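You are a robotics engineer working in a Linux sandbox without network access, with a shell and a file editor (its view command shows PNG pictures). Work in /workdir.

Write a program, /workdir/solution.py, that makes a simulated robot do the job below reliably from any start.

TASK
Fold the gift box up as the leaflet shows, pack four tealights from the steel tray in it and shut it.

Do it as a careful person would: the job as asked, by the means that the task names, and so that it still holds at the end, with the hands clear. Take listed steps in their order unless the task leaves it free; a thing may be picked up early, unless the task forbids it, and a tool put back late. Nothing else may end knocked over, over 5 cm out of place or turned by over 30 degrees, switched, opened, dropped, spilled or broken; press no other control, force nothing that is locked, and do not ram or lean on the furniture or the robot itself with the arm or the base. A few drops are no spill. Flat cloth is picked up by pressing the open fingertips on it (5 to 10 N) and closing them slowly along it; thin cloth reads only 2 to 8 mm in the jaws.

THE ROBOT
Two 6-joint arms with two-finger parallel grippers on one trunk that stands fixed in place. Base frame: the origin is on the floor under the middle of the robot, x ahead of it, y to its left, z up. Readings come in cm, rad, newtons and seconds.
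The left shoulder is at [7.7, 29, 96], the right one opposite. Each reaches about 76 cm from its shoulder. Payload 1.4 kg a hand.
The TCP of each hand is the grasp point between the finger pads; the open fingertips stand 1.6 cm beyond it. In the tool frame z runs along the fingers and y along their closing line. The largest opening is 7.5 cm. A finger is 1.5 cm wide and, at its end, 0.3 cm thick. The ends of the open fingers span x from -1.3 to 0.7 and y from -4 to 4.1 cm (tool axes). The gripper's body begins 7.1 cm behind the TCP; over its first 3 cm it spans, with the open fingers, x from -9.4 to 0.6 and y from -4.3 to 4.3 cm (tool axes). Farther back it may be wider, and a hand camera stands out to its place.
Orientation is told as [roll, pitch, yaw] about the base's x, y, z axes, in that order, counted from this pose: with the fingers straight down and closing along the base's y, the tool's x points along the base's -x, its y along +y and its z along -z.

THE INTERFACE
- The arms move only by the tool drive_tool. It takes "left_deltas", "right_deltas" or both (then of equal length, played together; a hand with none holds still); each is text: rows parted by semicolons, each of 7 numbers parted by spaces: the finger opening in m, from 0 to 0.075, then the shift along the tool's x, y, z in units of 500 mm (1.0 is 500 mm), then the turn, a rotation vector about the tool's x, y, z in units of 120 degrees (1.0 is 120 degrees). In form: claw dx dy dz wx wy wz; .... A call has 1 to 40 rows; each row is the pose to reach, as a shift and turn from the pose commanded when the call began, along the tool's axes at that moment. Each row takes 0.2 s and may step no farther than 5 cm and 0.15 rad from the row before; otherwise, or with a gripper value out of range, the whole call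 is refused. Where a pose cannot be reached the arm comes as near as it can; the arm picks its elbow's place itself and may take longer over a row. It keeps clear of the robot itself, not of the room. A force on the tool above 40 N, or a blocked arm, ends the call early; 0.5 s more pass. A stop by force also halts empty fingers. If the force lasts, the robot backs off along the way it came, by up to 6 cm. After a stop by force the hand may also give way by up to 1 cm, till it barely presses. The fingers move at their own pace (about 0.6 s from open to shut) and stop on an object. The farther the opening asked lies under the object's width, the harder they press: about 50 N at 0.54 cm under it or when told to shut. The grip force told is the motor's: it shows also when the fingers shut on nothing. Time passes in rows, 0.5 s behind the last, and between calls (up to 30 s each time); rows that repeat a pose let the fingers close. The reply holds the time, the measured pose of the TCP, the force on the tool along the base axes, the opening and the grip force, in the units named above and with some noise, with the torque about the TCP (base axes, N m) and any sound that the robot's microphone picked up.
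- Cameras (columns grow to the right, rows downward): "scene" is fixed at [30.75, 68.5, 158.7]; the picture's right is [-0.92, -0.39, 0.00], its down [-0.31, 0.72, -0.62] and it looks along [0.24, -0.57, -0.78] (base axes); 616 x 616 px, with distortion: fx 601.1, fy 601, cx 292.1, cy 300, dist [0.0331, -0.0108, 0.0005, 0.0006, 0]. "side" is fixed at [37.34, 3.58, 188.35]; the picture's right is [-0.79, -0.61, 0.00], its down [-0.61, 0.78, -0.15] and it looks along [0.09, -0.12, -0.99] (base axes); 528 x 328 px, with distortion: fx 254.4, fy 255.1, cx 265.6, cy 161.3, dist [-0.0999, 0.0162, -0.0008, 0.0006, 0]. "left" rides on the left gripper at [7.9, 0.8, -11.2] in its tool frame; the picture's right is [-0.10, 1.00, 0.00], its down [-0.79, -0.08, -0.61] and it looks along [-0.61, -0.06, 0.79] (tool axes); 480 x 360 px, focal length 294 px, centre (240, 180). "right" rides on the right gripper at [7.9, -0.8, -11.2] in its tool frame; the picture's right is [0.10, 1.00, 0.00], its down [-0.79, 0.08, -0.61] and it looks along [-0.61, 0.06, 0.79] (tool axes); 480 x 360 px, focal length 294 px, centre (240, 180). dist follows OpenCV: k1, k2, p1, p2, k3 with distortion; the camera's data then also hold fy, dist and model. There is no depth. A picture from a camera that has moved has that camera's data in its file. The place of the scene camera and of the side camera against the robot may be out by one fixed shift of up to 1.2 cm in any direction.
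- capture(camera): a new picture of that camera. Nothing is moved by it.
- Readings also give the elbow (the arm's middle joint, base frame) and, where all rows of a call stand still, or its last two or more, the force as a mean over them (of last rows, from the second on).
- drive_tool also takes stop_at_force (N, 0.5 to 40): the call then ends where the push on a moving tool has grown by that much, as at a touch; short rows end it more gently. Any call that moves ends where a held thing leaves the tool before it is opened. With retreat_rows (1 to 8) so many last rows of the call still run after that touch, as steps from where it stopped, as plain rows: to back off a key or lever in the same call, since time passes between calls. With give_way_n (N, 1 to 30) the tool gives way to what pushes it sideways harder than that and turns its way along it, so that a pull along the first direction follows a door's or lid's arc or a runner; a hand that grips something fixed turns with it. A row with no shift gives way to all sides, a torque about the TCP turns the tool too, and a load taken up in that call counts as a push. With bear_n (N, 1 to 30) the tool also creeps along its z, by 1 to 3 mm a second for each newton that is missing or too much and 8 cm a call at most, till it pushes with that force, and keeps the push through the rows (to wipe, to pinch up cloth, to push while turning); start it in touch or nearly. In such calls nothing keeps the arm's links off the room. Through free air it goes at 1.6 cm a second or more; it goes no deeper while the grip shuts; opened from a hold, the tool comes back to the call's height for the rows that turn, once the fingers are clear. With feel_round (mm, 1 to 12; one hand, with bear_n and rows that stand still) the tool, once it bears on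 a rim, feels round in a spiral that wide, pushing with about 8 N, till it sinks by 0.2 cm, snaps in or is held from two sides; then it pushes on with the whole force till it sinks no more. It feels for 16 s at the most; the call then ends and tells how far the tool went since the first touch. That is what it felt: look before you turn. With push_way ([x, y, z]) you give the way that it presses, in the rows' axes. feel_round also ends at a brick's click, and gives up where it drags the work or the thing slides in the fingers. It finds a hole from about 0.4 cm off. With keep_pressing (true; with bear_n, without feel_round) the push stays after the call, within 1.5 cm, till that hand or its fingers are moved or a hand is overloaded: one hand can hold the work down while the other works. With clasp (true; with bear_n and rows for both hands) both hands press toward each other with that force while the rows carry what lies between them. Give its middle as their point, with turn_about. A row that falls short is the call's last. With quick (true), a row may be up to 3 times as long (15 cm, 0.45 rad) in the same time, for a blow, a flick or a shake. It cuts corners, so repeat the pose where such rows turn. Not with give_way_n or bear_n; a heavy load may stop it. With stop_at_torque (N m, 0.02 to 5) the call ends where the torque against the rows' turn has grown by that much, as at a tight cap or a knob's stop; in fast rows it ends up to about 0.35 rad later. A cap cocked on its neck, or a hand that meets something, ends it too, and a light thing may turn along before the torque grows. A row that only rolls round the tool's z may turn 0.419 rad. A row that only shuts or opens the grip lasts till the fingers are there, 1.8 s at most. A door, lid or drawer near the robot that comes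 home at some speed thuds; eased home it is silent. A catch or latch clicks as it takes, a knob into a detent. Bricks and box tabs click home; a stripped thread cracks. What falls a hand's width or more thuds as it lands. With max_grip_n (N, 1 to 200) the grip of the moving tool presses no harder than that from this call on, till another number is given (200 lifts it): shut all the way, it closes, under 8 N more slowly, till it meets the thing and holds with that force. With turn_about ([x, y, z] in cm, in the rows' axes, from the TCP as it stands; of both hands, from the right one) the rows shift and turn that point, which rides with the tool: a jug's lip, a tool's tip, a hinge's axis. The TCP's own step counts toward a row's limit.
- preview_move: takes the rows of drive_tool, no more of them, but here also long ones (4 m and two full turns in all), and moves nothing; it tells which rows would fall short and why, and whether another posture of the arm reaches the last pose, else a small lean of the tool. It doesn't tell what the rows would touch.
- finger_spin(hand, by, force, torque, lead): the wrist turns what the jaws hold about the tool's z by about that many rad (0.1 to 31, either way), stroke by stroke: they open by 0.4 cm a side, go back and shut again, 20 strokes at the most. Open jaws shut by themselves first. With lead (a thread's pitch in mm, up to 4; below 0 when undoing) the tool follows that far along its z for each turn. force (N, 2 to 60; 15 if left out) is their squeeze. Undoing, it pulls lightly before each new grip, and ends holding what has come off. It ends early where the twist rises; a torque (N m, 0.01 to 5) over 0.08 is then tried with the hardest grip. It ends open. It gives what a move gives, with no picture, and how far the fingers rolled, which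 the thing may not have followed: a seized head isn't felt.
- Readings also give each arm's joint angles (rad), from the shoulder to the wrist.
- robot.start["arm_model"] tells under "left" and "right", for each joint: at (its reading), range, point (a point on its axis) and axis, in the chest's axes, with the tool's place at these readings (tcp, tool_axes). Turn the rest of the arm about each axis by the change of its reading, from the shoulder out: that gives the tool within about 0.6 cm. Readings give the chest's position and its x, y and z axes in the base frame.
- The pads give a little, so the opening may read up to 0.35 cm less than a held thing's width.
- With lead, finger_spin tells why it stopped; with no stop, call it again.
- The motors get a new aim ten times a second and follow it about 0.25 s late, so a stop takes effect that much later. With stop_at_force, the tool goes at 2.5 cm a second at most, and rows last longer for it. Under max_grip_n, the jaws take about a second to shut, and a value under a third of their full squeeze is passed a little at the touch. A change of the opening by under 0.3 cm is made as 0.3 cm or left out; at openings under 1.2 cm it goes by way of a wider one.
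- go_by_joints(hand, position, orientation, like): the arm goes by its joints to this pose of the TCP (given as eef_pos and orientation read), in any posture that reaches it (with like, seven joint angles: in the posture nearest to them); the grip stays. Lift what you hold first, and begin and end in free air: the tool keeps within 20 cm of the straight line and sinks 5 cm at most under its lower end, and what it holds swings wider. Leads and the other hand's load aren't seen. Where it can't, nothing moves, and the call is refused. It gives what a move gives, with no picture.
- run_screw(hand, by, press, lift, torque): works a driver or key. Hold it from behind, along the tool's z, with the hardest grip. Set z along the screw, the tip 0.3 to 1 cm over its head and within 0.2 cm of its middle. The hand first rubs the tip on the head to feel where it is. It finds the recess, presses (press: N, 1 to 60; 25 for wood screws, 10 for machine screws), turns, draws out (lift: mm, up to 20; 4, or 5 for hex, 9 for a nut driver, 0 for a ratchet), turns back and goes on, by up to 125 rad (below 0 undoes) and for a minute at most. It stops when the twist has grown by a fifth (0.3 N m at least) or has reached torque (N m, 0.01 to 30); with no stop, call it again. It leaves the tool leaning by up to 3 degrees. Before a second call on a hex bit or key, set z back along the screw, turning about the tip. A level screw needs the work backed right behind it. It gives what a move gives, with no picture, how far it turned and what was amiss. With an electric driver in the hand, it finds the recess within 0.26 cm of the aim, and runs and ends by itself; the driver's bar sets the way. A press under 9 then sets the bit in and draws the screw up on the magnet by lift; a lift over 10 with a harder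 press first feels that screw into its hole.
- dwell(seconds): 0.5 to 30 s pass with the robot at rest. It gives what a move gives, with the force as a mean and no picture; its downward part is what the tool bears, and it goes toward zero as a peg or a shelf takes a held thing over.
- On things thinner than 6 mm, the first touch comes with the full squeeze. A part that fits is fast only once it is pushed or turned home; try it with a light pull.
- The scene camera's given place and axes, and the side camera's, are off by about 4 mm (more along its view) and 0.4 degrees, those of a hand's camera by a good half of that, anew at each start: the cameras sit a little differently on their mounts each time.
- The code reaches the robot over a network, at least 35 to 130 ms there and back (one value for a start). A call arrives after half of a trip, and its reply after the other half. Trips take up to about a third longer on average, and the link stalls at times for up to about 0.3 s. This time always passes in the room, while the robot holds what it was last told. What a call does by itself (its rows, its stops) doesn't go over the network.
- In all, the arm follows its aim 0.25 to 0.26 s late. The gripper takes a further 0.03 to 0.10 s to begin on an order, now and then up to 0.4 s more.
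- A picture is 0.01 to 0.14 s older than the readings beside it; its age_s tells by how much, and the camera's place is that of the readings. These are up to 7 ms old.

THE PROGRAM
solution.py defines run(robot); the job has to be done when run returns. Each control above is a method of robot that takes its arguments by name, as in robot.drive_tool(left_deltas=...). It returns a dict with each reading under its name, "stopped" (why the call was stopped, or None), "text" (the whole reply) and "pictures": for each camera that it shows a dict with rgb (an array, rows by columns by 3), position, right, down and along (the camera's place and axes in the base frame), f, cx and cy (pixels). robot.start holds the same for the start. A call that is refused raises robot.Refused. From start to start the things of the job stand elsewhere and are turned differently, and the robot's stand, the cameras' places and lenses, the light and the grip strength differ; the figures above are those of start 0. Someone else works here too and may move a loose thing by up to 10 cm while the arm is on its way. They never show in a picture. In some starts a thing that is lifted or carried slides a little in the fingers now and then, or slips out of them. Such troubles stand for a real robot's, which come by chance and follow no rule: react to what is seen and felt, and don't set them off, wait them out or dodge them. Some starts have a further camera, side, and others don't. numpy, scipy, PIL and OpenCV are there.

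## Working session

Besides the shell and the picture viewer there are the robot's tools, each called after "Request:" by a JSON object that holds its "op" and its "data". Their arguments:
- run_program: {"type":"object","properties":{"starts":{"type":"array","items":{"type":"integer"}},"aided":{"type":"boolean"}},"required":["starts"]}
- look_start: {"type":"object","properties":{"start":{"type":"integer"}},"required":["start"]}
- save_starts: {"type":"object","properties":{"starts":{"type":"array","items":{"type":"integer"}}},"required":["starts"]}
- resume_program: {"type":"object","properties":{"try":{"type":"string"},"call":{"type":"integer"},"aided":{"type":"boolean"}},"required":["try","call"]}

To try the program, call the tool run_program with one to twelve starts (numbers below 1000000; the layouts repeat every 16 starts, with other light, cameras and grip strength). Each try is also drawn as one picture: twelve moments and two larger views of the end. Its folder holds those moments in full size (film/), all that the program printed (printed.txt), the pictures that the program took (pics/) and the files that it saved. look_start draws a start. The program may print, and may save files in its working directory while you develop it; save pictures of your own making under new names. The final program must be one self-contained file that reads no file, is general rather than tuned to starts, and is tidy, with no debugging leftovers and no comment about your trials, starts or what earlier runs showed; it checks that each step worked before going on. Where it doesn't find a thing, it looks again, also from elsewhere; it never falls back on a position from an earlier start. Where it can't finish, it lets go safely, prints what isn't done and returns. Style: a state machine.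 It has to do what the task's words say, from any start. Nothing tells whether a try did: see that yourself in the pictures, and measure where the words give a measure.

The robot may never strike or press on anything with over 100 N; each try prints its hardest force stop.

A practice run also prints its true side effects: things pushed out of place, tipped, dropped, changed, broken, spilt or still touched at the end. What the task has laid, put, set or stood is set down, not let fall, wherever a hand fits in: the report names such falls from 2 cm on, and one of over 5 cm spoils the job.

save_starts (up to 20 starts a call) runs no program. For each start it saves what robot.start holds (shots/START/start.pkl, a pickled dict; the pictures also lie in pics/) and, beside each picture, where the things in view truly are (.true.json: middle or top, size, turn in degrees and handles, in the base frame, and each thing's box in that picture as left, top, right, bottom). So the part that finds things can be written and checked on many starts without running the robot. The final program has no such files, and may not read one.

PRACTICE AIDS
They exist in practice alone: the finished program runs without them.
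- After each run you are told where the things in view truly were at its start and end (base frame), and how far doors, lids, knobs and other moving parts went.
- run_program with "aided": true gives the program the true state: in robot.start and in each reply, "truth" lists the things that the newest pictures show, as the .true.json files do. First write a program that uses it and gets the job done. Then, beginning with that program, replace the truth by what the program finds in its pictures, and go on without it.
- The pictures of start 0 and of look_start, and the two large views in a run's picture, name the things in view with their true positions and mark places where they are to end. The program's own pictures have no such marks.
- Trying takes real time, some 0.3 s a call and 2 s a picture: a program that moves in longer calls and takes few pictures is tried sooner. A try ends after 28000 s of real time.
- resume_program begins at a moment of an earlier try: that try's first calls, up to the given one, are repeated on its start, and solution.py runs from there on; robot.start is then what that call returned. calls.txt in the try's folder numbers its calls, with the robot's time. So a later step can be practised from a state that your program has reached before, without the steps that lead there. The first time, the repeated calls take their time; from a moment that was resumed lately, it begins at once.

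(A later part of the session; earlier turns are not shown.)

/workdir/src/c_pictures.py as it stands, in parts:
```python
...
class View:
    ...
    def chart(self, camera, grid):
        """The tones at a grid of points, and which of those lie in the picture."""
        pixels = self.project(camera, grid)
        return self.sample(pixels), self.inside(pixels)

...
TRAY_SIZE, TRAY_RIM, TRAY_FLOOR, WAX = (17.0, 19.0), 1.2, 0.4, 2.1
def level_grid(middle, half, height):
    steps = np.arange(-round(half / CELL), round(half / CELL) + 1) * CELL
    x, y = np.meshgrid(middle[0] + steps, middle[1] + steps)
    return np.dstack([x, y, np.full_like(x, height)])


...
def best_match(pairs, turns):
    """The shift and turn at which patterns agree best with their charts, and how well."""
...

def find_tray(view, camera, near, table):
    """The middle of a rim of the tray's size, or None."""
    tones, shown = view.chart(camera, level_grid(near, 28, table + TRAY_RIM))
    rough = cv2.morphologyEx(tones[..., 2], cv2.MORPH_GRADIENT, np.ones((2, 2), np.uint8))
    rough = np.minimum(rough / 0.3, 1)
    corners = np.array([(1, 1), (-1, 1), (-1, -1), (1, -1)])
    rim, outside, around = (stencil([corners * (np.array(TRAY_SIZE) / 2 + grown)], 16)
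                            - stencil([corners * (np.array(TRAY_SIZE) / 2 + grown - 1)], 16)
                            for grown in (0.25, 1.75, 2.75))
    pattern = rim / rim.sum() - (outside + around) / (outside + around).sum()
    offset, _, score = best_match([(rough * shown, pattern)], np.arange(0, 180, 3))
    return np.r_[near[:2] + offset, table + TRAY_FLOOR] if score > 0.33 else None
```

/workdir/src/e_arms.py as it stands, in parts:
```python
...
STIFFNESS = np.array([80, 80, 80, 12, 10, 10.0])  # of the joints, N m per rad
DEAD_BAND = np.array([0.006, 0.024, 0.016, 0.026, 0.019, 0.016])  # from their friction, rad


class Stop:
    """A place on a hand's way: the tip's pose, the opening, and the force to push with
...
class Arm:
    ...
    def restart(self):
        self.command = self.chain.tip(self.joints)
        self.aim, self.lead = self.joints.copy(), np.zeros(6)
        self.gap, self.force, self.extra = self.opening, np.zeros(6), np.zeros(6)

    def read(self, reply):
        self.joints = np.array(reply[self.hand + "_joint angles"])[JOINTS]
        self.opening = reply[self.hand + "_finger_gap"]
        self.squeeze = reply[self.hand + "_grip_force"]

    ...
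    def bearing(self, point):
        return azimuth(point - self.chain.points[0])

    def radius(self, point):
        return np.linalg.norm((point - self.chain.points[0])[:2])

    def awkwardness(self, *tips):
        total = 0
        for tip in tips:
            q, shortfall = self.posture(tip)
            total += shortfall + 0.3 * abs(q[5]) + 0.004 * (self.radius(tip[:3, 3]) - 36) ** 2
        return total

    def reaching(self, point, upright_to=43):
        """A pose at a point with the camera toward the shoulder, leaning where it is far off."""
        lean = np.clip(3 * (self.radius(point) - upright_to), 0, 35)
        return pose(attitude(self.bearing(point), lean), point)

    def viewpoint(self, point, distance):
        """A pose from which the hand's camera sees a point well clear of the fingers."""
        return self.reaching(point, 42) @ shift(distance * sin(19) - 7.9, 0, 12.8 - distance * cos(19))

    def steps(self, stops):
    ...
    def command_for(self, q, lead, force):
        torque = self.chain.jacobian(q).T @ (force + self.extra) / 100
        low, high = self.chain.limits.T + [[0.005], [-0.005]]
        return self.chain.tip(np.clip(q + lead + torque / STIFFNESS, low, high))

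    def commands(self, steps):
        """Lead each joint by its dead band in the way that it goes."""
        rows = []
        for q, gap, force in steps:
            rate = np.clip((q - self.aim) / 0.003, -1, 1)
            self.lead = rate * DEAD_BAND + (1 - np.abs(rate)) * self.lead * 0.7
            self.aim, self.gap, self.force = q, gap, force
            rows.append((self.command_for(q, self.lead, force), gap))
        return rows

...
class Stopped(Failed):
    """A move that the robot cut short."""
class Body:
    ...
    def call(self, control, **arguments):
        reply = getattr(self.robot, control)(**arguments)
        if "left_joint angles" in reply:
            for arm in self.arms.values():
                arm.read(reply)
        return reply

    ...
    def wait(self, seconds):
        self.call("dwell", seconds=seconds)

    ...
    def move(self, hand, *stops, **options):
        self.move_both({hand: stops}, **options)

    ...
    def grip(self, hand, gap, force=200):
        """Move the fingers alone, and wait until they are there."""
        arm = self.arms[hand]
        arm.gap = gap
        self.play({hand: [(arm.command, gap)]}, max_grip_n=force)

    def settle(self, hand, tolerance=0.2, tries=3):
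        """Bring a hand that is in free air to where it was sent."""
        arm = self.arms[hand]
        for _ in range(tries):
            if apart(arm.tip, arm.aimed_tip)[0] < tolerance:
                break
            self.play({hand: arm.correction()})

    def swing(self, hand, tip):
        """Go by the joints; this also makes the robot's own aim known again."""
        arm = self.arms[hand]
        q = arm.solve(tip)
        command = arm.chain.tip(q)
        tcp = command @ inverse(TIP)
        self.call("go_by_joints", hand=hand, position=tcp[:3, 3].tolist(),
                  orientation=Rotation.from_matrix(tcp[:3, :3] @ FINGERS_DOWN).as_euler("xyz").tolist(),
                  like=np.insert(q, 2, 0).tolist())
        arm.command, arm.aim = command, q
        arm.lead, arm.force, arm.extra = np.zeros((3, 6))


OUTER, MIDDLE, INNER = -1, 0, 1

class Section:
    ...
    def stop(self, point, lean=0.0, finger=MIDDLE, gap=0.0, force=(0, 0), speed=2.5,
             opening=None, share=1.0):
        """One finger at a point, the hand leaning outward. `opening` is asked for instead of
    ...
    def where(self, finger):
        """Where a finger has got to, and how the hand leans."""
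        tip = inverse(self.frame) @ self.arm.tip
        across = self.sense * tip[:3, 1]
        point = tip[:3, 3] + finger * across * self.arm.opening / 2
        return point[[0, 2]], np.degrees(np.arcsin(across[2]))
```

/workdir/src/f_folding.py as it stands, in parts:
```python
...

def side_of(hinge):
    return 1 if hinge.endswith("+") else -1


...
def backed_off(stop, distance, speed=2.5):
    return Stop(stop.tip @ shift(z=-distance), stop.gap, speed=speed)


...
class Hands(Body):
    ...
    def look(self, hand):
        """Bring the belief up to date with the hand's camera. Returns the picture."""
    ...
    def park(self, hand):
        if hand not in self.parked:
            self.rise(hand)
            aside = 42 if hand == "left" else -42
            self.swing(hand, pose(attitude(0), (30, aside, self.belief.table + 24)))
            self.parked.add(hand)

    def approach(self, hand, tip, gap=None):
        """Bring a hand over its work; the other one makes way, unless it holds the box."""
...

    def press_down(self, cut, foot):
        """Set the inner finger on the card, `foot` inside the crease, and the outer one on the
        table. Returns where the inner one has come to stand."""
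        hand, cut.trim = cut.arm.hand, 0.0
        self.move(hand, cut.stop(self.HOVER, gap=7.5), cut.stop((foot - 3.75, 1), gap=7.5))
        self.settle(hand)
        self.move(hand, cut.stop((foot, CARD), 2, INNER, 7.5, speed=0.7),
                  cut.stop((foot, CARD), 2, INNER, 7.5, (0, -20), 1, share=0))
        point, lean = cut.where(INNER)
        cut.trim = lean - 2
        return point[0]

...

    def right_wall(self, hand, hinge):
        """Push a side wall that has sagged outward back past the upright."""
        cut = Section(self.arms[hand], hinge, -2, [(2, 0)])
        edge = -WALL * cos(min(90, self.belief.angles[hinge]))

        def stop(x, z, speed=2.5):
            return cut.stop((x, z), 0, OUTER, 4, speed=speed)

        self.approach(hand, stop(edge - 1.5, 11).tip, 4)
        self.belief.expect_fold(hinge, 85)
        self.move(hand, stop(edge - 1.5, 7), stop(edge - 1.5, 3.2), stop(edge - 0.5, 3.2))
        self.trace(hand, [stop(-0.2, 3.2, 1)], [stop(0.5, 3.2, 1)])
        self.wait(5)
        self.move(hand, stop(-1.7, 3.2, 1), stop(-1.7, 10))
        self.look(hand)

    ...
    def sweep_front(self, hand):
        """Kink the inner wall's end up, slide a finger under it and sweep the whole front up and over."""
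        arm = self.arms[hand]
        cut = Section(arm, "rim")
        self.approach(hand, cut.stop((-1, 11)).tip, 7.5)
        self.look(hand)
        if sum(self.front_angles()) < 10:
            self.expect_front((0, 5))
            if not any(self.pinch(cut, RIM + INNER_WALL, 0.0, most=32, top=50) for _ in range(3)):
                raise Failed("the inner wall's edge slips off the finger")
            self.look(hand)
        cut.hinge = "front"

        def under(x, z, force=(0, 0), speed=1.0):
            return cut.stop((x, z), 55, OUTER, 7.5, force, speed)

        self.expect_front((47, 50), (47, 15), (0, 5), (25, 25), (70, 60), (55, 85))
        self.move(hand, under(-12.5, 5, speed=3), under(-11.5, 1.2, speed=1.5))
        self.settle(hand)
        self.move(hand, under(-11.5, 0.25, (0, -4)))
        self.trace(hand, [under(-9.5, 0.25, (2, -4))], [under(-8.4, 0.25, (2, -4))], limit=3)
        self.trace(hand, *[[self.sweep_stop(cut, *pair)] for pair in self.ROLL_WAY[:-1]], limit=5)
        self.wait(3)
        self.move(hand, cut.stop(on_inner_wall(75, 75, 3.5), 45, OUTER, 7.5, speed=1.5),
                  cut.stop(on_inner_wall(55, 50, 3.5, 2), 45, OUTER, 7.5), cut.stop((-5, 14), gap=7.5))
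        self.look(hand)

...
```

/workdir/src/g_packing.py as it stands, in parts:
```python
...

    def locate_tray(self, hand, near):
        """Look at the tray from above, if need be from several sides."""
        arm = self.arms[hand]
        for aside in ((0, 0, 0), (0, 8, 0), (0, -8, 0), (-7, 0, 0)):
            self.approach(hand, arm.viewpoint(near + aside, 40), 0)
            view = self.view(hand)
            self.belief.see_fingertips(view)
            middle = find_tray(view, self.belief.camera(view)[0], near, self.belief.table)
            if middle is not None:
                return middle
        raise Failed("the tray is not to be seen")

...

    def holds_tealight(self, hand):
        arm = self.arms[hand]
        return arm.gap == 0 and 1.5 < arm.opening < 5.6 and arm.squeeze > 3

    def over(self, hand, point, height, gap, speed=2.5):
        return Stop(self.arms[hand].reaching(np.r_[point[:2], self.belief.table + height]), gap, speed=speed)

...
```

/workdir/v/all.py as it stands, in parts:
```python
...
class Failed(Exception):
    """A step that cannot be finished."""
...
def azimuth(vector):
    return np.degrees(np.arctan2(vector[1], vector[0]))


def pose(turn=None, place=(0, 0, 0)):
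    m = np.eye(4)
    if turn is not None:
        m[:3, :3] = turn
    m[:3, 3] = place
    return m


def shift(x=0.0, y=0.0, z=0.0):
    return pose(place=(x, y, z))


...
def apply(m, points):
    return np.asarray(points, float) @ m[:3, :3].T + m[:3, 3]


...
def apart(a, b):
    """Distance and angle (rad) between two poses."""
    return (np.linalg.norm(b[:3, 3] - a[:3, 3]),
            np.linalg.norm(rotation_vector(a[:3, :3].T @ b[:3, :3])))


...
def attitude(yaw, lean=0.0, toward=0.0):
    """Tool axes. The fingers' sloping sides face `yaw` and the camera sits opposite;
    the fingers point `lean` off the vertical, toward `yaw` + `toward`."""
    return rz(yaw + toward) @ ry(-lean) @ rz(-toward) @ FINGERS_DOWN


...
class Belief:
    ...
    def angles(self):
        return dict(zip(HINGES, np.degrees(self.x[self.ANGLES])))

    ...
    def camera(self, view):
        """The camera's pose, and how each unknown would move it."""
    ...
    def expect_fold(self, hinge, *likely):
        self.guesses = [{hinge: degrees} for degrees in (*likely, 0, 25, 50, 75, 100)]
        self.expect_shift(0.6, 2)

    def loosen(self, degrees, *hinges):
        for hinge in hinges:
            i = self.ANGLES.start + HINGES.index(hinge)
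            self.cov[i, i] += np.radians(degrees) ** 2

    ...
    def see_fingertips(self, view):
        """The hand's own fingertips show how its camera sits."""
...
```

View /workdir/v/t.png

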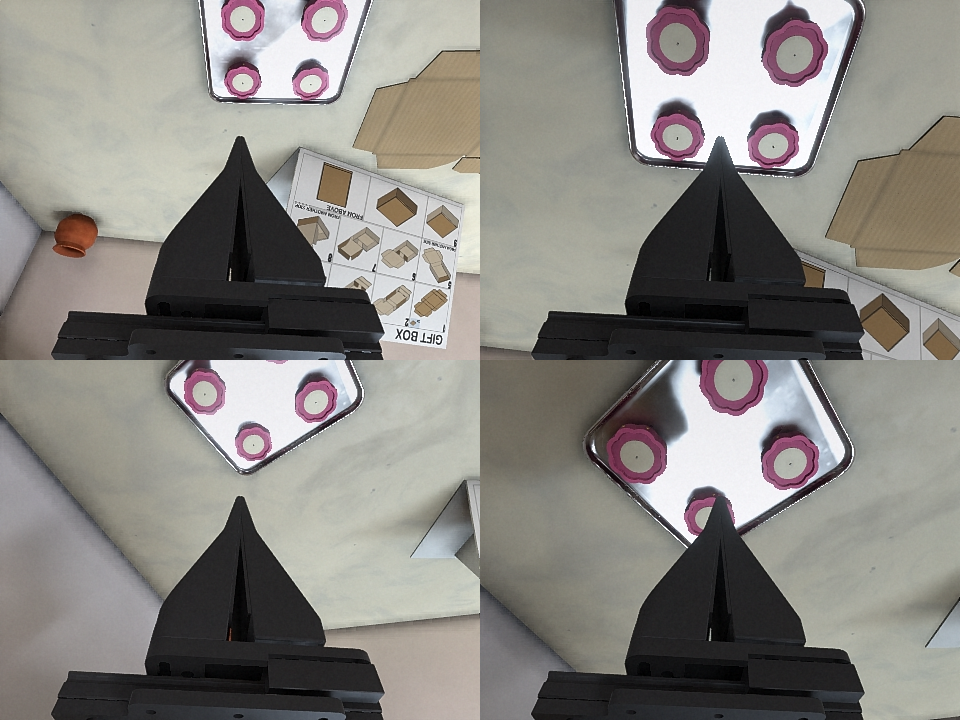

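```bash
cd /workdir && cp -r src old/src_064 && python3 - <<'EOF'
import re
def sub(path,old,new,count=1):
    s=open(path).read(); assert old in s,(path,old); open(path,'w').write(s.replace(old,new,count))
E='src/e_arms.py'
sub(E,'''DEAD_BAND = np.array([0.006, 0.024, 0.016, 0.026, 0.019, 0.016])  # from their friction, rad
''','''DEAD_BAND = np.array([0.007, 0.024, 0.0165, 0.021, 0.021, 0.015])  # from their friction, rad
SAG = np.array([0, 0.0045, 0.002, 0, 0, 0])  # under the arm's weight, rad
WRIST = (-4.4, 0, -18.3)  # seen from the fingertips
RIGHT_LIMIT = -38.5  # for the wrist: a wall with a shelf may stand on that side
''')
sub(E,'''            total += shortfall + 0.3 * abs(q[5]) + 0.004 * (self.radius(tip[:3, 3]) - 36) ** 2
        return total

    def reaching(self, point, upright_to=43):
        """A pose at a point with the camera toward the shoulder, leaning where it is far off."""
        lean = np.clip(3 * (self.radius(point) - upright_to), 0, 35)
        return pose(attitude(self.bearing(point), lean), point)

    def viewpoint(self, point, distance):
        """A pose from which the hand's camera sees a point well clear of the fingers."""
        return self.reaching(point, 42) @ shift(distance * sin(19) - 7.9, 0, 12.8 - distance * cos(19))
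''','''            total += (shortfall + 0.3 * abs(q[5]) + 0.004 * (self.radius(tip[:3, 3]) - 36) ** 2
                      + max(0, RIGHT_LIMIT - apply(tip, WRIST)[1]))
        return total

    def reaching(self, point, lean, offset=shift()):
        """A pose at a point, with the camera toward the shoulder as far as the wrist has room."""
        for turn in range(0, 81, 10):
            tip = pose(attitude(self.bearing(point) - turn, lean), point) @ offset
            if apply(tip, WRIST)[1] > RIGHT_LIMIT:
                break
        return tip

    def viewpoint(self, point, distance):
        """A pose from which the hand's camera sees a point well clear of the fingers."""
        return self.reaching(point, np.clip(3 * (self.radius(point) - 42), 0, 35),
                             shift(distance * sin(23) - 7.9, 0, 12.8 - distance * cos(23)))
''')
sub(E,"np.clip(q + lead + torque / STIFFNESS, low, high)","np.clip(q + lead - SAG + torque / STIFFNESS, low, high)")
sub(E,'''        """Lead each joint by its dead band in the way that it goes."""
        rows = []
        for q, gap, force in steps:
            rate = np.clip((q - self.aim) / 0.003, -1, 1)
            self.lead = rate * DEAD_BAND + (1 - np.abs(rate)) * self.lead * 0.7
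''','''        """Lead each joint by its dead band in the way that it has to go."""
        rows, lack = [], (self.aim - self.joints) * (not self.force.any())
        for q, gap, force in steps:
            rate = np.clip((q - self.aim + lack) / 0.003, -1, 1)
            self.lead = rate * DEAD_BAND + (1 - np.abs(rate)) * self.lead * 0.7
            lack = 0.6 * lack
''')
sub(E,"def settle(self, hand, tolerance=0.2, tries=3):","def settle(self, hand, tolerance=0.25, tries=2):")
sub(E,'''        self.call("go_by_joints", hand=hand, position=tcp[:3, 3].tolist(),
                  orientation=Rotation.from_matrix(tcp[:3, :3] @ FINGERS_DOWN).as_euler("xyz").tolist(),
                  like=np.insert(q, 2, 0).tolist())
''','''        angles = Rotation.from_matrix(tcp[:3, :3] @ FINGERS_DOWN).as_euler("xyz")
        reply = self.call("go_by_joints", hand=hand, position=tcp[:3, 3].tolist(),
                          orientation=angles.tolist(), like=np.insert(q, 2, 0).tolist())
        if reply["stopped"]:
            arm.restart()
            raise Stopped(reply["stopped"])
''')
sub(E,"OUTER, MIDDLE, INNER = -1, 0, 1","OUTER, MIDDLE, INNER = -1, 0, 1  # of the two fingers, across a crease")

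C='src/c_pictures.py'
sub(C,'''def find_tray(view, camera, near, table):
    """The middle of a rim of the tray's size, or None."""
    tones, shown = view.chart(camera, level_grid(near, 28, table + TRAY_RIM))''','''def find_tray(view, camera, near, table):
    """The pose of a rim of the tray's size, turned by under 45 degrees from `near`, or None."""
    tones, shown = view.chart(camera, level_grid(near[:2, 3], 28, table + TRAY_RIM))''')
sub(C,'''    offset, _, score = best_match([(rough * shown, pattern)], np.arange(0, 180, 3))
    return np.r_[near[:2] + offset, table + TRAY_FLOOR] if score > 0.33 else None''','''    offset, turn, score = best_match([(rough * shown, pattern)], np.arange(0, 180, 3))
    turn = (turn - azimuth(near[:, 0]) + 45) % 90 - 45
    found = pose(rz(turn) @ near[:3, :3], [*near[:2, 3] + offset, table + TRAY_FLOOR])
    return found if score > 0.33 else None''')

F='src/f_folding.py'
s=open(F).read()
a=s.index("    def press_down(self"); b=s.index("    def right_wall(self")
s=s[:a]+'''    def press_down(self, cut, foot, length, angle):
        """Set the inner finger on the card, at most `foot` inside the crease, and the outer one
        on the table beyond the panel's edge. Returns where the inner one has come to stand."""
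        hand, cut.trim = cut.arm.hand, 0.0
        foot = min(foot, 6.7 - length * cos(angle))
        self.move(hand, cut.stop((foot, length * sin(angle) + 1.5), 2, INNER, 7.5, speed=2))
        self.settle(hand)
        self.move(hand, cut.stop((foot, 0), 2, INNER, 7.5, speed=0.8),
                  cut.stop((foot, 0), 2, INNER, 7.5, (0, -18), 1, share=0))
        point, lean = cut.where(INNER)
        cut.trim = lean - 2
        return point

    def release(self, cut, foot, lean):
        """Open, so that the panel springs back, and draw the hand out."""
        arm = cut.arm
        arm.gap = arm.opening
        free = cut.stop(foot + (0, 0.3), max(lean, -15), INNER, 7, speed=1)
        ways = [cut.stop(foot, lean, INNER, arm.gap, (0, -10), 1), cut.stop(foot, lean, INNER, 7, (0, -8), 0.6),
                free, backed_off(free, 5)]
        cut.trim = 0.0
        self.move(arm.hand, *ways, cut.stop(self.HOVER, gap=7.5))

    def pinch(self, cut, length, angle, top=120, end=None):
        """The inner finger holds the card down; the outer one catches the panel's edge and lifts
        it, up to `top`, as the hand tilts. Closing then folds it on, to `end`.
        Returns whether the edge stayed on the finger."""
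        hand, flat = cut.arm.hand, angle == 0
        foot = self.press_down(cut, 7 if end is None else 3.4, length, angle)
        inside = foot[0]
        span, share, push = inside + length * cos(angle), NICK["share"] if flat else 0.9, (NICK["in"] * flat, -PRESS)
        catch = cut.stop(foot, 2, INNER, span, push, 1, span - 2, share)
        self.move(hand, cut.stop(foot, 2, INNER, 7.5, push, 1, share=share), *[catch] * 5,
                  max_grip_n=NICK["grip"] if flat else 15)
        if cut.arm.opening < span - 1.3:
            self.release(cut, foot, 2)
            return False
        if flat:
            inside = cut.arm.opening - length
        way, overlap = [], length * sin(angle)
        for fold in np.arange(angle, top, 5):
            edge = np.array([inside + length * cos(fold), length * sin(fold)])
            chord = np.linalg.norm(edge)
            tilt = (azimuth(edge) - np.degrees(np.arcsin(overlap / chord))
                    - 2 * max(0, 1 - (fold - angle) / 30))
            if tilt > (36 if end is None or end > 120 else 25):
                break
            way.append((tilt, np.sqrt(chord ** 2 - overlap ** 2)))
            if fold - tilt > 65:
                break
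        (tilt, gap), least = way[-1], 0.0
        if end is not None:
            least = max(1.2, inside * cos(tilt) + length * cos(end - tilt))
            way += [(tilt, g) for g in np.linspace(gap, least + CARD, 7)[1:]]
        stops = [cut.stop(foot, -t, INNER, g, push, 0.6, max(g - 2, least)) for t, g in way]
        for i in range(0, len(stops), 10 if flat else 5):
            self.move(hand, *stops[i:i + (10 if flat else 5)])
        kept = cut.arm.opening > way[-1][1] - 1.2
        self.release(cut, foot, -tilt)
        return kept

    def flatten(self, cut, length, angle, least, seconds):
        """Lay a standing panel over on the card, so that it springs back to about upright."""
        hand = cut.arm.hand
        foot = self.press_down(cut, 4.6, length, angle)
        start = foot[0] + length * cos(angle - 5)
        stops = [cut.stop(foot, -tilt, INNER, gap, (push, -PRESS), 0.6) for tilt, gap, push in zip(
            (5, 17, 28, 28, 28), np.linspace(start, least, 5), (0, 0, 1, 3, 4))]
        self.move(hand, cut.stop(foot, 0, INNER, 7.5, (0, -PRESS), 1), *stops[:3], max_grip_n=25)
        self.move(hand, *stops[3:])
        self.wait(seconds)
        self.release(cut, foot, -28)

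    def fold_up(self, cut, length, enough, seconds=None):
        """Pinch a panel, round after round, until it stays at `enough`. Card springs back, so
        the last round lays it over for some `seconds`; without that the crease keeps its spring."""
        hand, hinge, belief, least = cut.arm.hand, cut.hinge, self.belief, 1.5
        self.approach(hand, cut.stop((-1, 14)).tip)
        self.look(hand)
        self.move(hand, cut.stop(self.HOVER, gap=7.5))
        for _ in range(10):
            self.look(hand)
            angle = belief.angles[hinge]
            if angle >= enough:
                return
            belief.loosen(2, *[name for name in HINGES if PANELS[name].parent == hinge])
            if angle < 7:
                belief.expect_fold(hinge, 14)
                if not self.pinch(cut, length, 0, top=42):
                    belief.guesses.insert(0, {hinge: angle})
            elif angle < 22:
                belief.expect_fold(hinge, 30, angle)
                self.pinch(cut, length, angle)
            elif seconds is None:
                belief.expect_fold(hinge, 50, angle)
                self.pinch(cut, length, angle, end=100)
            elif angle < 52:
                belief.expect_fold(hinge, 68, angle)
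                self.pinch(cut, length, angle, end=140)
            else:
                belief.expect_fold(hinge, 84, angle)
                self.flatten(cut, length, angle, least, seconds)
                least, seconds = 1.2, seconds + 3
        raise Failed(f"the {hinge} does not stay up")

'''+s[b:]
s=s.replace('''def side_of(hinge):''','''PRESS = 22  # with which the inner finger holds the card down
NICK = {"share": 0.4, "in": 0, "grip": 16}


def side_of(hinge):''')
s=s.replace("aside = 42 if hand == \"left\" else -42","aside = 42 if hand == \"left\" else -35")
s=s.replace("self.pinch(cut, RIM + INNER_WALL, 0.0, most=32, top=50)","self.pinch(cut, RIM + INNER_WALL, 0, top=47)")
open(F,'w').write(s)

G='src/g_packing.py'
s=open(G).read()
a=s.index("    def locate_tray(self"); b=s.index("    def holds_tealight(self")
s=s[:a]+'''    def see_tray(self, hand, near):
        view = self.view(hand)
        self.belief.see_fingertips(view)
        return find_tray(view, self.belief.camera(view)[0], near, self.belief.table)

    def locate_tray(self, hand, near):
        """Look at the tray from above, if need be from several sides."""
        for aside in ((0, 0, 0), (0, 8, 0), (0, -8, 0), (-7, 0, 0)):
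            self.approach(hand, self.arms[hand].viewpoint(near[:3, 3] + aside, 40), 0)
            tray = self.see_tray(hand, near)
            if tray is not None:
                return tray
        raise Failed("the tray is not to be seen")

    def slide_tray(self, hand, tray, goal):
        """Take the tray by the middle of one side of its rim and slide it to a place.
        Returns where it stood."""
        arm = self.arms[hand]
        grasps = [pose(rz(side)) @ pose(attitude(fin, lean), (np.mean(TRAY_SIZE) / 2 - 0.3, 0, 0))
                  for side, fin, lean in product((0, 90, 180, 270), (90, -90), (0, 15, 30))]
        grasp = min(grasps, key=lambda grasp: arm.awkwardness(tray @ grasp, goal @ grasp) + 3 * grasp[2, 2])
        self.approach(hand, tray @ grasp @ shift(3, 0, -15), 0)
        seen = self.see_tray(hand, tray)
        if seen is None or apart(seen, tray)[0] > 3:
            raise Failed("the tray is not where it was")
        start, end = Stop(seen @ grasp, 4.5, speed=1), Stop(goal @ grasp, 0, speed=2)
        self.move(hand, backed_off(start, 8), backed_off(start, 3))
        self.settle(hand)
        self.move(hand, start)
        if arm.tip[2, 3] > start.tip[2, 3] + 0.9:
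            raise Failed("the fingers are not astride the tray's rim")
        self.grip(hand, 0)
        self.tray = goal
        self.move(hand, end)
        self.settle(hand)
        self.grip(hand, 3.5)
        self.move(hand, backed_off(Stop(end.tip), 10))
        return seen

'''+s[b:]
s=s.replace("Stop(self.arms[hand].reaching(np.r_[point[:2], self.belief.table + height]), gap, speed=speed)","Stop(self.arms[hand].reaching(np.r_[point[:2], self.belief.table + height], 28), gap, speed=speed)")
open(G,'w').write(s)
EOF
sed -n '/def holds_tealight/,$p' src/g_packing.py | head -3; sed -n '/^def pack/,$p' old/ex2.py
```

```text
    def holds_tealight(self, hand):
        arm = self.arms[hand]
        return arm.gap == 0 and 1.5 < arm.opening < 5.6 and arm.squeeze > 3
def pack(x,H):
    b=x.b; be=b.belief; a=b.arms[H]; t=x.spy.truth['steel tray']['centre']; z=be.table
    def lights(v,h=2.1): return v.find_tealights(be.camera(v)[0],be.table+h)
    def at(p,h,back=0,g=7,v=2.5,lean=None):
        o=p-a.chain.points[0]; lean=np.clip((np.hypot(o[0],o[1])-43)*3,0,35)
        return Stop(pose(attitude(np.degrees(np.arctan2(o[1],o[0])),-lean),[p[0],p[1],z+h])@pose(place=(0,0,-back)),g,speed=v)
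    b.swing(H,at(np.array(t)-[5,0,0],20,lean=0).tip); b.grip(H,7.5); v=b.view(H); be.see_fingertips(v); todo=lights(v)
    if len(todo)==3: i=np.argmax([np.linalg.norm(todo[k-1]-todo[k-2]) for k in range(3)]); todo.append(todo[i-1]+todo[i-2]-todo[i])
    print('lights',np.round(todo,1),[l['centre'] for l in x.spy.lights])
    for p,(X,Y) in zip(todo,((-3.1,-2.7),(3.1,-2.7),(-3.1,3.5),(3.1,3.5))):
        b.move(H,at(p,1,11,v=4)); v=b.view(H); p=min(lights(v),key=lambda q:np.linalg.norm(q-p))
        b.move(H,at(p,1,2.8),at(p,1,-0.2,v=1.2)); b.settle(H); b.grip(H,0,12); say(b,H,'took %s'%np.round(p,1))
        place=apply(be.box,[X,Y,0])
        b.move(H,at(p,11,g=0),at(place,1,11,g=0,v=4)); x.cheat(0.3); v=look(b,H)
        held=v.find_tealights(be.camera(v)[0],a.tip[2,3]+1.3); off=min([q-a.tip[:3,3] for q in held],key=np.linalg.norm) if held else None; print('held',off,a.opening,a.joints)
        off=np.zeros(3) if off is None or np.linalg.norm(off[:2])>1.5 else off*[1,1,0]
        place=apply(be.box,[X,Y,0])-off
        b.move(H,at(place,6.8,0,0),at(place,3.4,0,0)); b.settle(H); b.move(H,at(place,0.55,0,0,v=1)); say(b,H,'set'); b.grip(H,6.2); b.move(H,at(place,11,0,6.2))
    b.view(H); I=inverse(pose(rz(x.spy.truth['gift box']['yaw']),x.spy.truth['gift box']['centre'])); print(np.round([apply(I,l['centre']) for l in x.spy.lights],1))
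def front_stop(x,O,z=3.0):
    b=x.b; f=Roll(b,O)
    b.swing(O,f.F(35,(-3,10))); b.move(O,Stop(b.arms[O].aimed_tip,0),max_grip_n=200); b.move(O,Stop(f.F(35,(-2,z))),Stop(f.F(35,(-0.6,z)),speed=1)); say(b,O,'stop')
def shut_lid(x,H,O):
    b=x.b; a=b.arms[H]; r=Lid(b,H); b.swing(H,r.F(10,(-19,15))); b.grip(H,7.5); x.cheat(0.3); look(b,H); r=Lid(b,H)
    th,ph=x.be.angles['back'],x.be.angles['lid']; e=lid_point(th,ph,16.3); print('lid end',e,th,ph); assert e[1]>0.9
    b.move(H,r.outer(50,(e[0]-3.5,9),7.5,v=3),r.outer(50,(e[0]-2.5,max(0.5,e[1]-2.5)),7.5),r.outer(50,(e[0]+2,max(0.5,e[1]-2.5)),7.5)); say(b,H,'under')
    for way in (((18,8,50,14.3),(35,11,50,14)),((55,12,50,13.8),(75,14,48,13.5)),((88,24,45,13.2),(90,36,42,13))):
        b.move(H,*[r.outer(t,lid_point(th,ph,s),7.5,0.5*u(th+ph+90),2) for th,ph,t,s in way]); say(b,H,'up'); b.view('scene')
    for th,ph,t,s in ((90,48,40,13),(89,60,35,13),(86,72,30,13),(83,82,25,13),(83,88,22,13),(85,91,20,13)):
        trace(b,H,[r.outer(t,lid_point(th,ph,s),7.5,1.0*u(th+ph+90),1.5)],tag='%d %d'%(th,ph)); b.view('scene')
    a.extra[:]=0
    assert x.ang('lid')>72; b.move(H,r.outer(20,lid_point(88,92,13),7.5,(1,-4),1)); say(b,H,'down'); b.view('scene')
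    b.move(H,r.outer(20,lid_point(91,89,13),7.5,(2,-8),1)); say(b,H,'press'); b.wait(3); b.view('scene')
    save(None,b,'pressed')
    b.move(H,r.outer(20,lid_point(90,90,13),7.5),r.outer(20,lid_point(90,90,13)+[0,9],7.5)); b.view(H); b.wait(3); say(b,H,'rest'); print(b.heard)
def lift_by_wing(x,H,name):
    b=x.b; be=b.belief; a=b.arms[H]; k=1 if name[-1]=='+' else -1; yaw=best_yaw(a,crease_frame(be,name,24)); tilt=x.ang(name)-90
    def at(A,g,back=0,rel=0.33):
        ang=dict(be.angles,back=A*0.8,lid=A*0.2); P=panel_poses(be.box,ang); p=apply(P[name],[k*(7.65+1.9),24,0.13])
        att=(crease_frame(be,name,24) if A==0 else C)[:3,:3]@ry(tilt)@attitude(yaw); att=rotation(be.box[:3,0]*np.radians(A*(1-rel)))@att
        return Stop(pose(att,p)@pose(place=(0,0,-back)),g,speed=2)
    b.swing(H,at(0,4,9).tip); x.cheat(0.3); look(b,H); C=crease_frame(be,name,24)
    b.move(H,at(0,4,4),at(0,4)); b.settle(H); b.grip(H,0,12); say(b,H,'gripped')
    for As in ((10,20,30,40),(52,65)): b.move(H,*[at(A,0) for A in As]); say(b,H,'lifted')
    b.wait(2); b.move(H,*[at(A,0) for A in (52,40,28)]); b.grip(H,4); b.move(H,at(28,4,6)); say(b,H,'let go')
    be.expect_angle('back',15,6); be.expect_angle('lid',0,4)
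def shut_lid(x,H,O):
    b=x.b; a=b.arms[H]; r=Lid(b,H); b.swing(H,r.F(10,(-19,19))); b.grip(H,7.5); x.be.expect_shift(0.5,2); look(b,H); r=Lid(b,H)
    th,ph=x.be.angles['back'],x.be.angles['lid']; e=lid_point(th,ph,16.3); print('lid end',e,th,ph); assert e[1]>0.9
    z=max(0.5,e[1]-2.5)
    b.move(H,r.outer(50,(e[0]-4,e[1]+7),7.5,v=3),r.outer(50,(e[0]-2.5,z),7.5),r.outer(50,(e[0]+2,z),7.5)); say(b,H,'under')
    for way in (((th+10,8,50,14.3),(max(th+15,35),11,50,14),(55,12,50,13.8),(75,14,48,13.5)),((88,24,45,13.2),(90,36,42,13),(90,48,38,13),(90,60,32,13),(90,70,26,13))):
        b.move(H,*[r.outer(t,lid_point(th,ph,s),7.5,0.5*u(th+ph+90),2) for th,ph,t,s in way]); say(b,H,'up')
    b.move(H,r.outer(22,lid_point(90,80,13),7.5,(0,-1),1),r.outer(20,lid_point(90,88,13),7.5,(0,-1),1)); say(b,H,'low')
    if a.tip[2,3]-a.aimed_tip[2,3]>1.2:
        b.move(H,r.outer(26,lid_point(90,70,13),7.5,(0,-1),1)); b.settle(H); say(b,H,'eased')
        f=Roll(b,O); b.move(O,Stop(f.F(35,(-1.5,3))),Stop(f.F(35,(-1.5,7.6))),Stop(f.F(35,(0,7.6)))); b.settle(O); say(b,O,'by')
        trace(b,O,[Stop(f.F(35,(1.8,7.6)),force=f.C[:3,0],speed=0.7)]*2,tag='nudge')
        b.move(H,r.outer(22,lid_point(82,88,13),7.5,(0,-2),1)); say(b,H,'in'); b.arms[O].extra[:]=0
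        b.move(O,Stop(f.F(35,(-2.5,7.6))),Stop(f.F(35,(-2.5,3))),Stop(f.F(35,(-0.6,3)))); say(b,H,'now')
    b.move(H,r.outer(20,lid_point(90,90,13),7.5,(0,-4),1)); say(b,H,'down'); b.view('scene')
    assert x.ang('lid')>81
    b.move(H,r.outer(20,lid_point(90,90,13),7.5,(0,-12),1)); say(b,H,'press'); b.wait(3); b.view('scene')
    save(None,b,'pressed')
    b.move(H,r.outer(20,lid_point(90,90,13),7.5),r.outer(20,lid_point(90,90,13)+[0,9],7.5)); b.view(H); say(b,H,'rest'); b.wait(10); say(b,H,'rest'); print(b.heard)
def unfold(x,H,name,A,z=2.3):
    b=x.b; be=b.belief; a=b.arms[H]; C=crease_frame(be,name,0); yaw=best_yaw(a,C,tilts=(0,))
    P=lambda X,Z,v=2.5: Stop(C@pose(attitude(yaw),[X+0.3,0,Z]),0,speed=v)
    b.swing(H,P(2,11).tip); b.grip(H,0); b.move(H,P(2,z)); trace(b,H,[P(-z/np.tan(np.radians(A)),z,1)]*2,tag='u'); b.wait(3); a.extra[:]=0
    b.move(H,P(1,z),P(1,10)); b.view(H); say(b,H,'unfolded')
def shut_lid(x,H,O):
    b=x.b; a=b.arms[H]; r=Lid(b,H); b.swing(H,r.F(10,(-19,19))); b.grip(H,7.5); x.be.expect_shift(0.5,2); look(b,H); r=Lid(b,H)
    th,ph=x.be.angles['back'],x.be.angles['lid']; e=lid_point(th,ph,16.3); print('lid end',e,th,ph); assert e[1]>0.9
    z=max(0.5,e[1]-2.5)
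    b.move(H,r.outer(50,(e[0]-4,e[1]+7),7.5,v=3),r.outer(50,(e[0]-2.5,z),7.5),r.outer(50,(e[0]+2,z),7.5)); say(b,H,'under')
    for way in (((th+10,8,50,14.3),(max(th+15,35),11,50,14),(55,12,50,13.8),(75,14,48,13.5)),((88,24,45,13.2),(90,36,42,13),(90,48,38,13),(90,60,32,13),(90,70,26,13))):
        b.move(H,*[r.outer(t,lid_point(th,ph,s),7.5,0.5*u(th+ph+90),2) for th,ph,t,s in way]); say(b,H,'up')
    f=Roll(b,O); b.move(O,Stop(f.F(35,(-2.5,3))),Stop(f.F(35,(-2.5,7.6))),Stop(f.F(35,(-1,7.6)))); b.settle(O); say(b,O,'by')
    trace(b,O,[Stop(f.F(35,(1.8,7.6)),force=f.C[:3,0],speed=0.7)]*2,tag='nudge')
    b.move(H,r.outer(22,lid_point(82,88,13),7.5,(0,-2),1)); say(b,H,'in'); b.arms[O].extra[:]=0
    b.move(O,Stop(f.F(35,(-2.5,7.6))),Stop(f.F(35,(-2.5,3))),Stop(f.F(35,(-0.6,3)))); say(b,H,'now')
    b.move(H,r.outer(20,lid_point(90,86,13),7.5,(0,-2),1)); say(b,H,'down'); b.view('scene')
    assert x.ang('lid')>81
    b.move(H,r.outer(20,lid_point(90,90,13),7.5,(1,-4),0.3)); say(b,H,'down'); b.view('scene')
    b.move(H,r.outer(20,lid_point(90,90,13),7.5,(4,-22),1)); say(b,H,'press'); b.wait(8); b.view('scene')
    save(None,b,'pressed')
    b.move(H,r.outer(20,lid_point(90,90,13),7.5),r.outer(20,lid_point(90,90,13)+[0,4],7.5)); say(b,H,'up4')
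    b.move(H,r.outer(20,lid_point(90,90,13)+[0,19],7.5)); b.view(H); say(b,H,'rest'); b.wait(5); b.view('scene'); say(b,H,'rest'); print(b.heard)
def shut_lid(x,H,O):
    b=x.b; a=b.arms[H]; o=b.arms[O]; r=Lid(b,H); b.swing(H,r.F(10,(-19,19))); b.grip(H,7.5); x.be.expect_shift(0.5,2); look(b,H); r=Lid(b,H)
    th,ph=x.be.angles['back'],x.be.angles['lid']; e=lid_point(th,ph,16.3); print('lid end',e,th,ph); assert e[1]>0.9
    z=max(0.5,e[1]-2.5)
    b.move(H,r.outer(50,(e[0]-4,e[1]+7),7.5,v=3),r.outer(50,(e[0]-2.5,z),7.5),r.outer(50,(e[0]+2,z),7.5)); say(b,H,'under')
    for way in (((th+10,8,50,14.3),(max(th+15,35),11,50,14),(55,12,50,13.8),(75,14,48,13.5)),((88,24,45,13.2),(90,36,42,13),(90,48,42,13),(90,60,40,13))):
        b.move(H,*[r.outer(t,lid_point(th,ph,s),7.5,0.5*u(th+ph+90),2) for th,ph,t,s in way]); say(b,H,'up')
    top=lambda ph,F=1,v=1.5: r.outer(35,lid_point(90,ph,12,0.3),0,F*u(ph+180),v)
    b.move(H,top(68)); b.settle(H); say(b,H,'held')
    f=Roll(b,O)
    def on_flap(ph,F,rad=2.8,off=0,push=0,v=1.2):
        A=90+ph+F; p=lid_point(90,ph,16.3,0)+rad*u(A)+(0.85+off)*u(A-90); n=u(A+90)*push
        return Stop(f.F(35,(17.3-p[0],p[1])),0,f.C[:3,:3]@[-n[0],0,n[1]],v)
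    F0=x.ang('flap')
    b.move(O,Stop(f.F(35,(-3,3))),Stop(f.F(35,(-3.5,10.5))),on_flap(68,F0,off=1.2)); b.settle(O); say(b,O,'by')
    for F in (70,88,104):
        b.move(O,on_flap(68,F-8,push=2),on_flap(68,F,push=2.5)); say(b,O,'F%d'%F)
    for ph,F in ((73,104),(77,104),(80,101)):
        b.move_both({H:[top(ph)],O:[on_flap(ph,F,min(2.8,16.3*cos(ph)-0.9),push=2.5)]}); say(b,O,'in %d'%ph); say(b,H)
    b.move(O,Stop(f.F(35,(-1.5,7))),Stop(f.F(35,(-2.5,3))),Stop(f.F(35,(-0.6,3)))); say(b,H,'now')
    b.move(H,top(86,2)); say(b,H,'down'); b.view('scene')
    assert x.ang('lid')>80
    b.move(H,top(90,6)); say(b,H,'press'); b.wait(2); b.view('scene')
    save(None,b,'pressed')
    b.move(H,top(90,0),top(80,0)); say(b,H,'up4')
    b.move(H,r.outer(20,lid_point(90,90,13)+[0,16],7.5)); b.view(H); say(b,H,'rest')
    for k in range(5): b.wait(12); b.view(H); say(b,H,'rest')
def raise_lid(x,H):
    b=x.b; a=b.arms[H]; r=Lid(b,H); b.swing(H,r.F(10,(-19,19))); b.grip(H,7.5); x.be.expect_shift(0.5,2); look(b,H); r=Lid(b,H)
    th,ph=x.be.angles['back'],x.be.angles['lid']; e=lid_point(th,ph,16.3); print('lid end',e,th,ph); assert e[1]>0.9
    z=max(0.5,e[1]-2.5)
    b.move(H,r.outer(50,(e[0]-4,e[1]+7),7.5,v=3),r.outer(50,(e[0]-2.5,z),7.5),r.outer(50,(e[0]+2,z),7.5)); say(b,H,'under')
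    way=((th+10,8,50,14.3),(max(th+15,35),11,50,14),(55,12,50,13.8),(75,14,48,13.5),(88,24,45,13.2),(90,36,42,13))
    b.move(H,*[r.outer(t,lid_point(th,ph,s),7.5,0.5*u(th+ph+90),2) for th,ph,t,s in way]); say(b,H,'up'); b.wait(1.5)
    b.move(H,r.outer(45,lid_point(80,22,13),7.5,v=2),r.outer(48,lid_point(55,15,13.5),7.5,v=2),r.outer(50,lid_point(55,15,13.5)+[-11,2],7.5)); b.view('scene'); say(b,H,'raised')
def shut_lid(x,H,O,s=6.3):
    b=x.b; a=b.arms[H]; o=b.arms[O]; x.be.expect_angle('back',50,5); x.be.expect_angle('lid',13,4); x.be.expect_shift(0.5,1); look(b,H); r=Lid(b,H); f=Roll(b,O)
    th0,ph0=x.be.angles['back'],x.be.angles['lid']; print('from',th0,ph0)
    def on_lid(th,ph,off=0,F=1.0,v=1.5):
        t=np.interp(th+ph,[65,90,120,157,180],[50,42,38,34,14]); n=u(th+ph+90); S=np.interp(th+ph,[157,180],[s,s+0.6])
        return r.inner(t,lid_point(th,ph,S,0.13+off+0.35*max(0,n@[cos(t),sin(t)])),7.5,F*n,v)
    ph1=max(ph0+10,25)
    b.move(H,on_lid(th0,ph0,4,0,2.5),on_lid(th0,ph0,0.5,0),on_lid((th0+90)/2,(ph0+ph1)/2),on_lid(90,ph1)); say(b,H,'upright')
    b.move(H,*[on_lid(90,ph,F=2) for ph in np.linspace(ph1,67,4)[1:]]); b.settle(H); b.view('scene'); say(b,H,'held')
    P=lambda X,Z,F=0,v=1.2,t=18: Stop(f.F(t,(X,Z)),0,F*f.C[:3,0],v)
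    b.move(O,P(-3,3,t=35,v=2.5),P(-4,8.5,v=2.5)); b.settle(O); be=x.be; be.expect_angle('back',90.3,0.5); be.expect_angle('lid',65,4); be.expect_angle('flap',be.angles['flap'],3); look(b,O); say(b,O,'by')
    f=Roll(b,O); ph0=be.angles['lid']; F0=be.angles['flap']
    def flap(ph,F,rad):
        p=lid_point(90,ph,16.3,0)+rad*u(90+ph+F); return np.array([17.3-p[0],p[1]])
    e0=flap(ph0,F0,3.83); e1=flap(ph0,88,3.83)
    b.move(O,P(*(e0-[1.3,1.2])),P(*(e0-[0.3,1.2]),1),P(*(e1-[0.3,0.3]),3)); say(b,O,'folded')
    b.move(O,P(*(flap(ph0,103,2.3)-[0.5,0]),4)); say(b,O,'face')
    for ph in (ph0+5,77,83):
        b.move_both({H:[on_lid(90,ph+2,F=4,v=0.5)],O:[P(*np.maximum(flap(ph,103,2.3)-[0.5,0],[0,5.3]),4,v=0.8)]}); say(b,O,'in %d'%ph); say(b,H)
    b.move_both({H:[on_lid(90,86,F=5,v=0.5)],O:[P(0.3,5.8),P(-2.5,5.8)]}); say(b,H,'now')
    b.move(H,on_lid(90,90,F=5)); say(b,H,'down'); b.view('scene')
    b.move(H,on_lid(90,90,F=10)); say(b,H,'press'); b.wait(2); b.view('scene')
    save(None,b,'pressed')
    b.move(H,on_lid(90,90,F=0),on_lid(90,90,2.5,F=0)); say(b,H,'up')
    b.move(H,on_lid(90,90,12,F=0,v=3)); b.view(H); say(b,H,'rest')
    for k in range(3): b.wait(10); b.view('scene'); b.view(H); say(b,H,'rest')
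```

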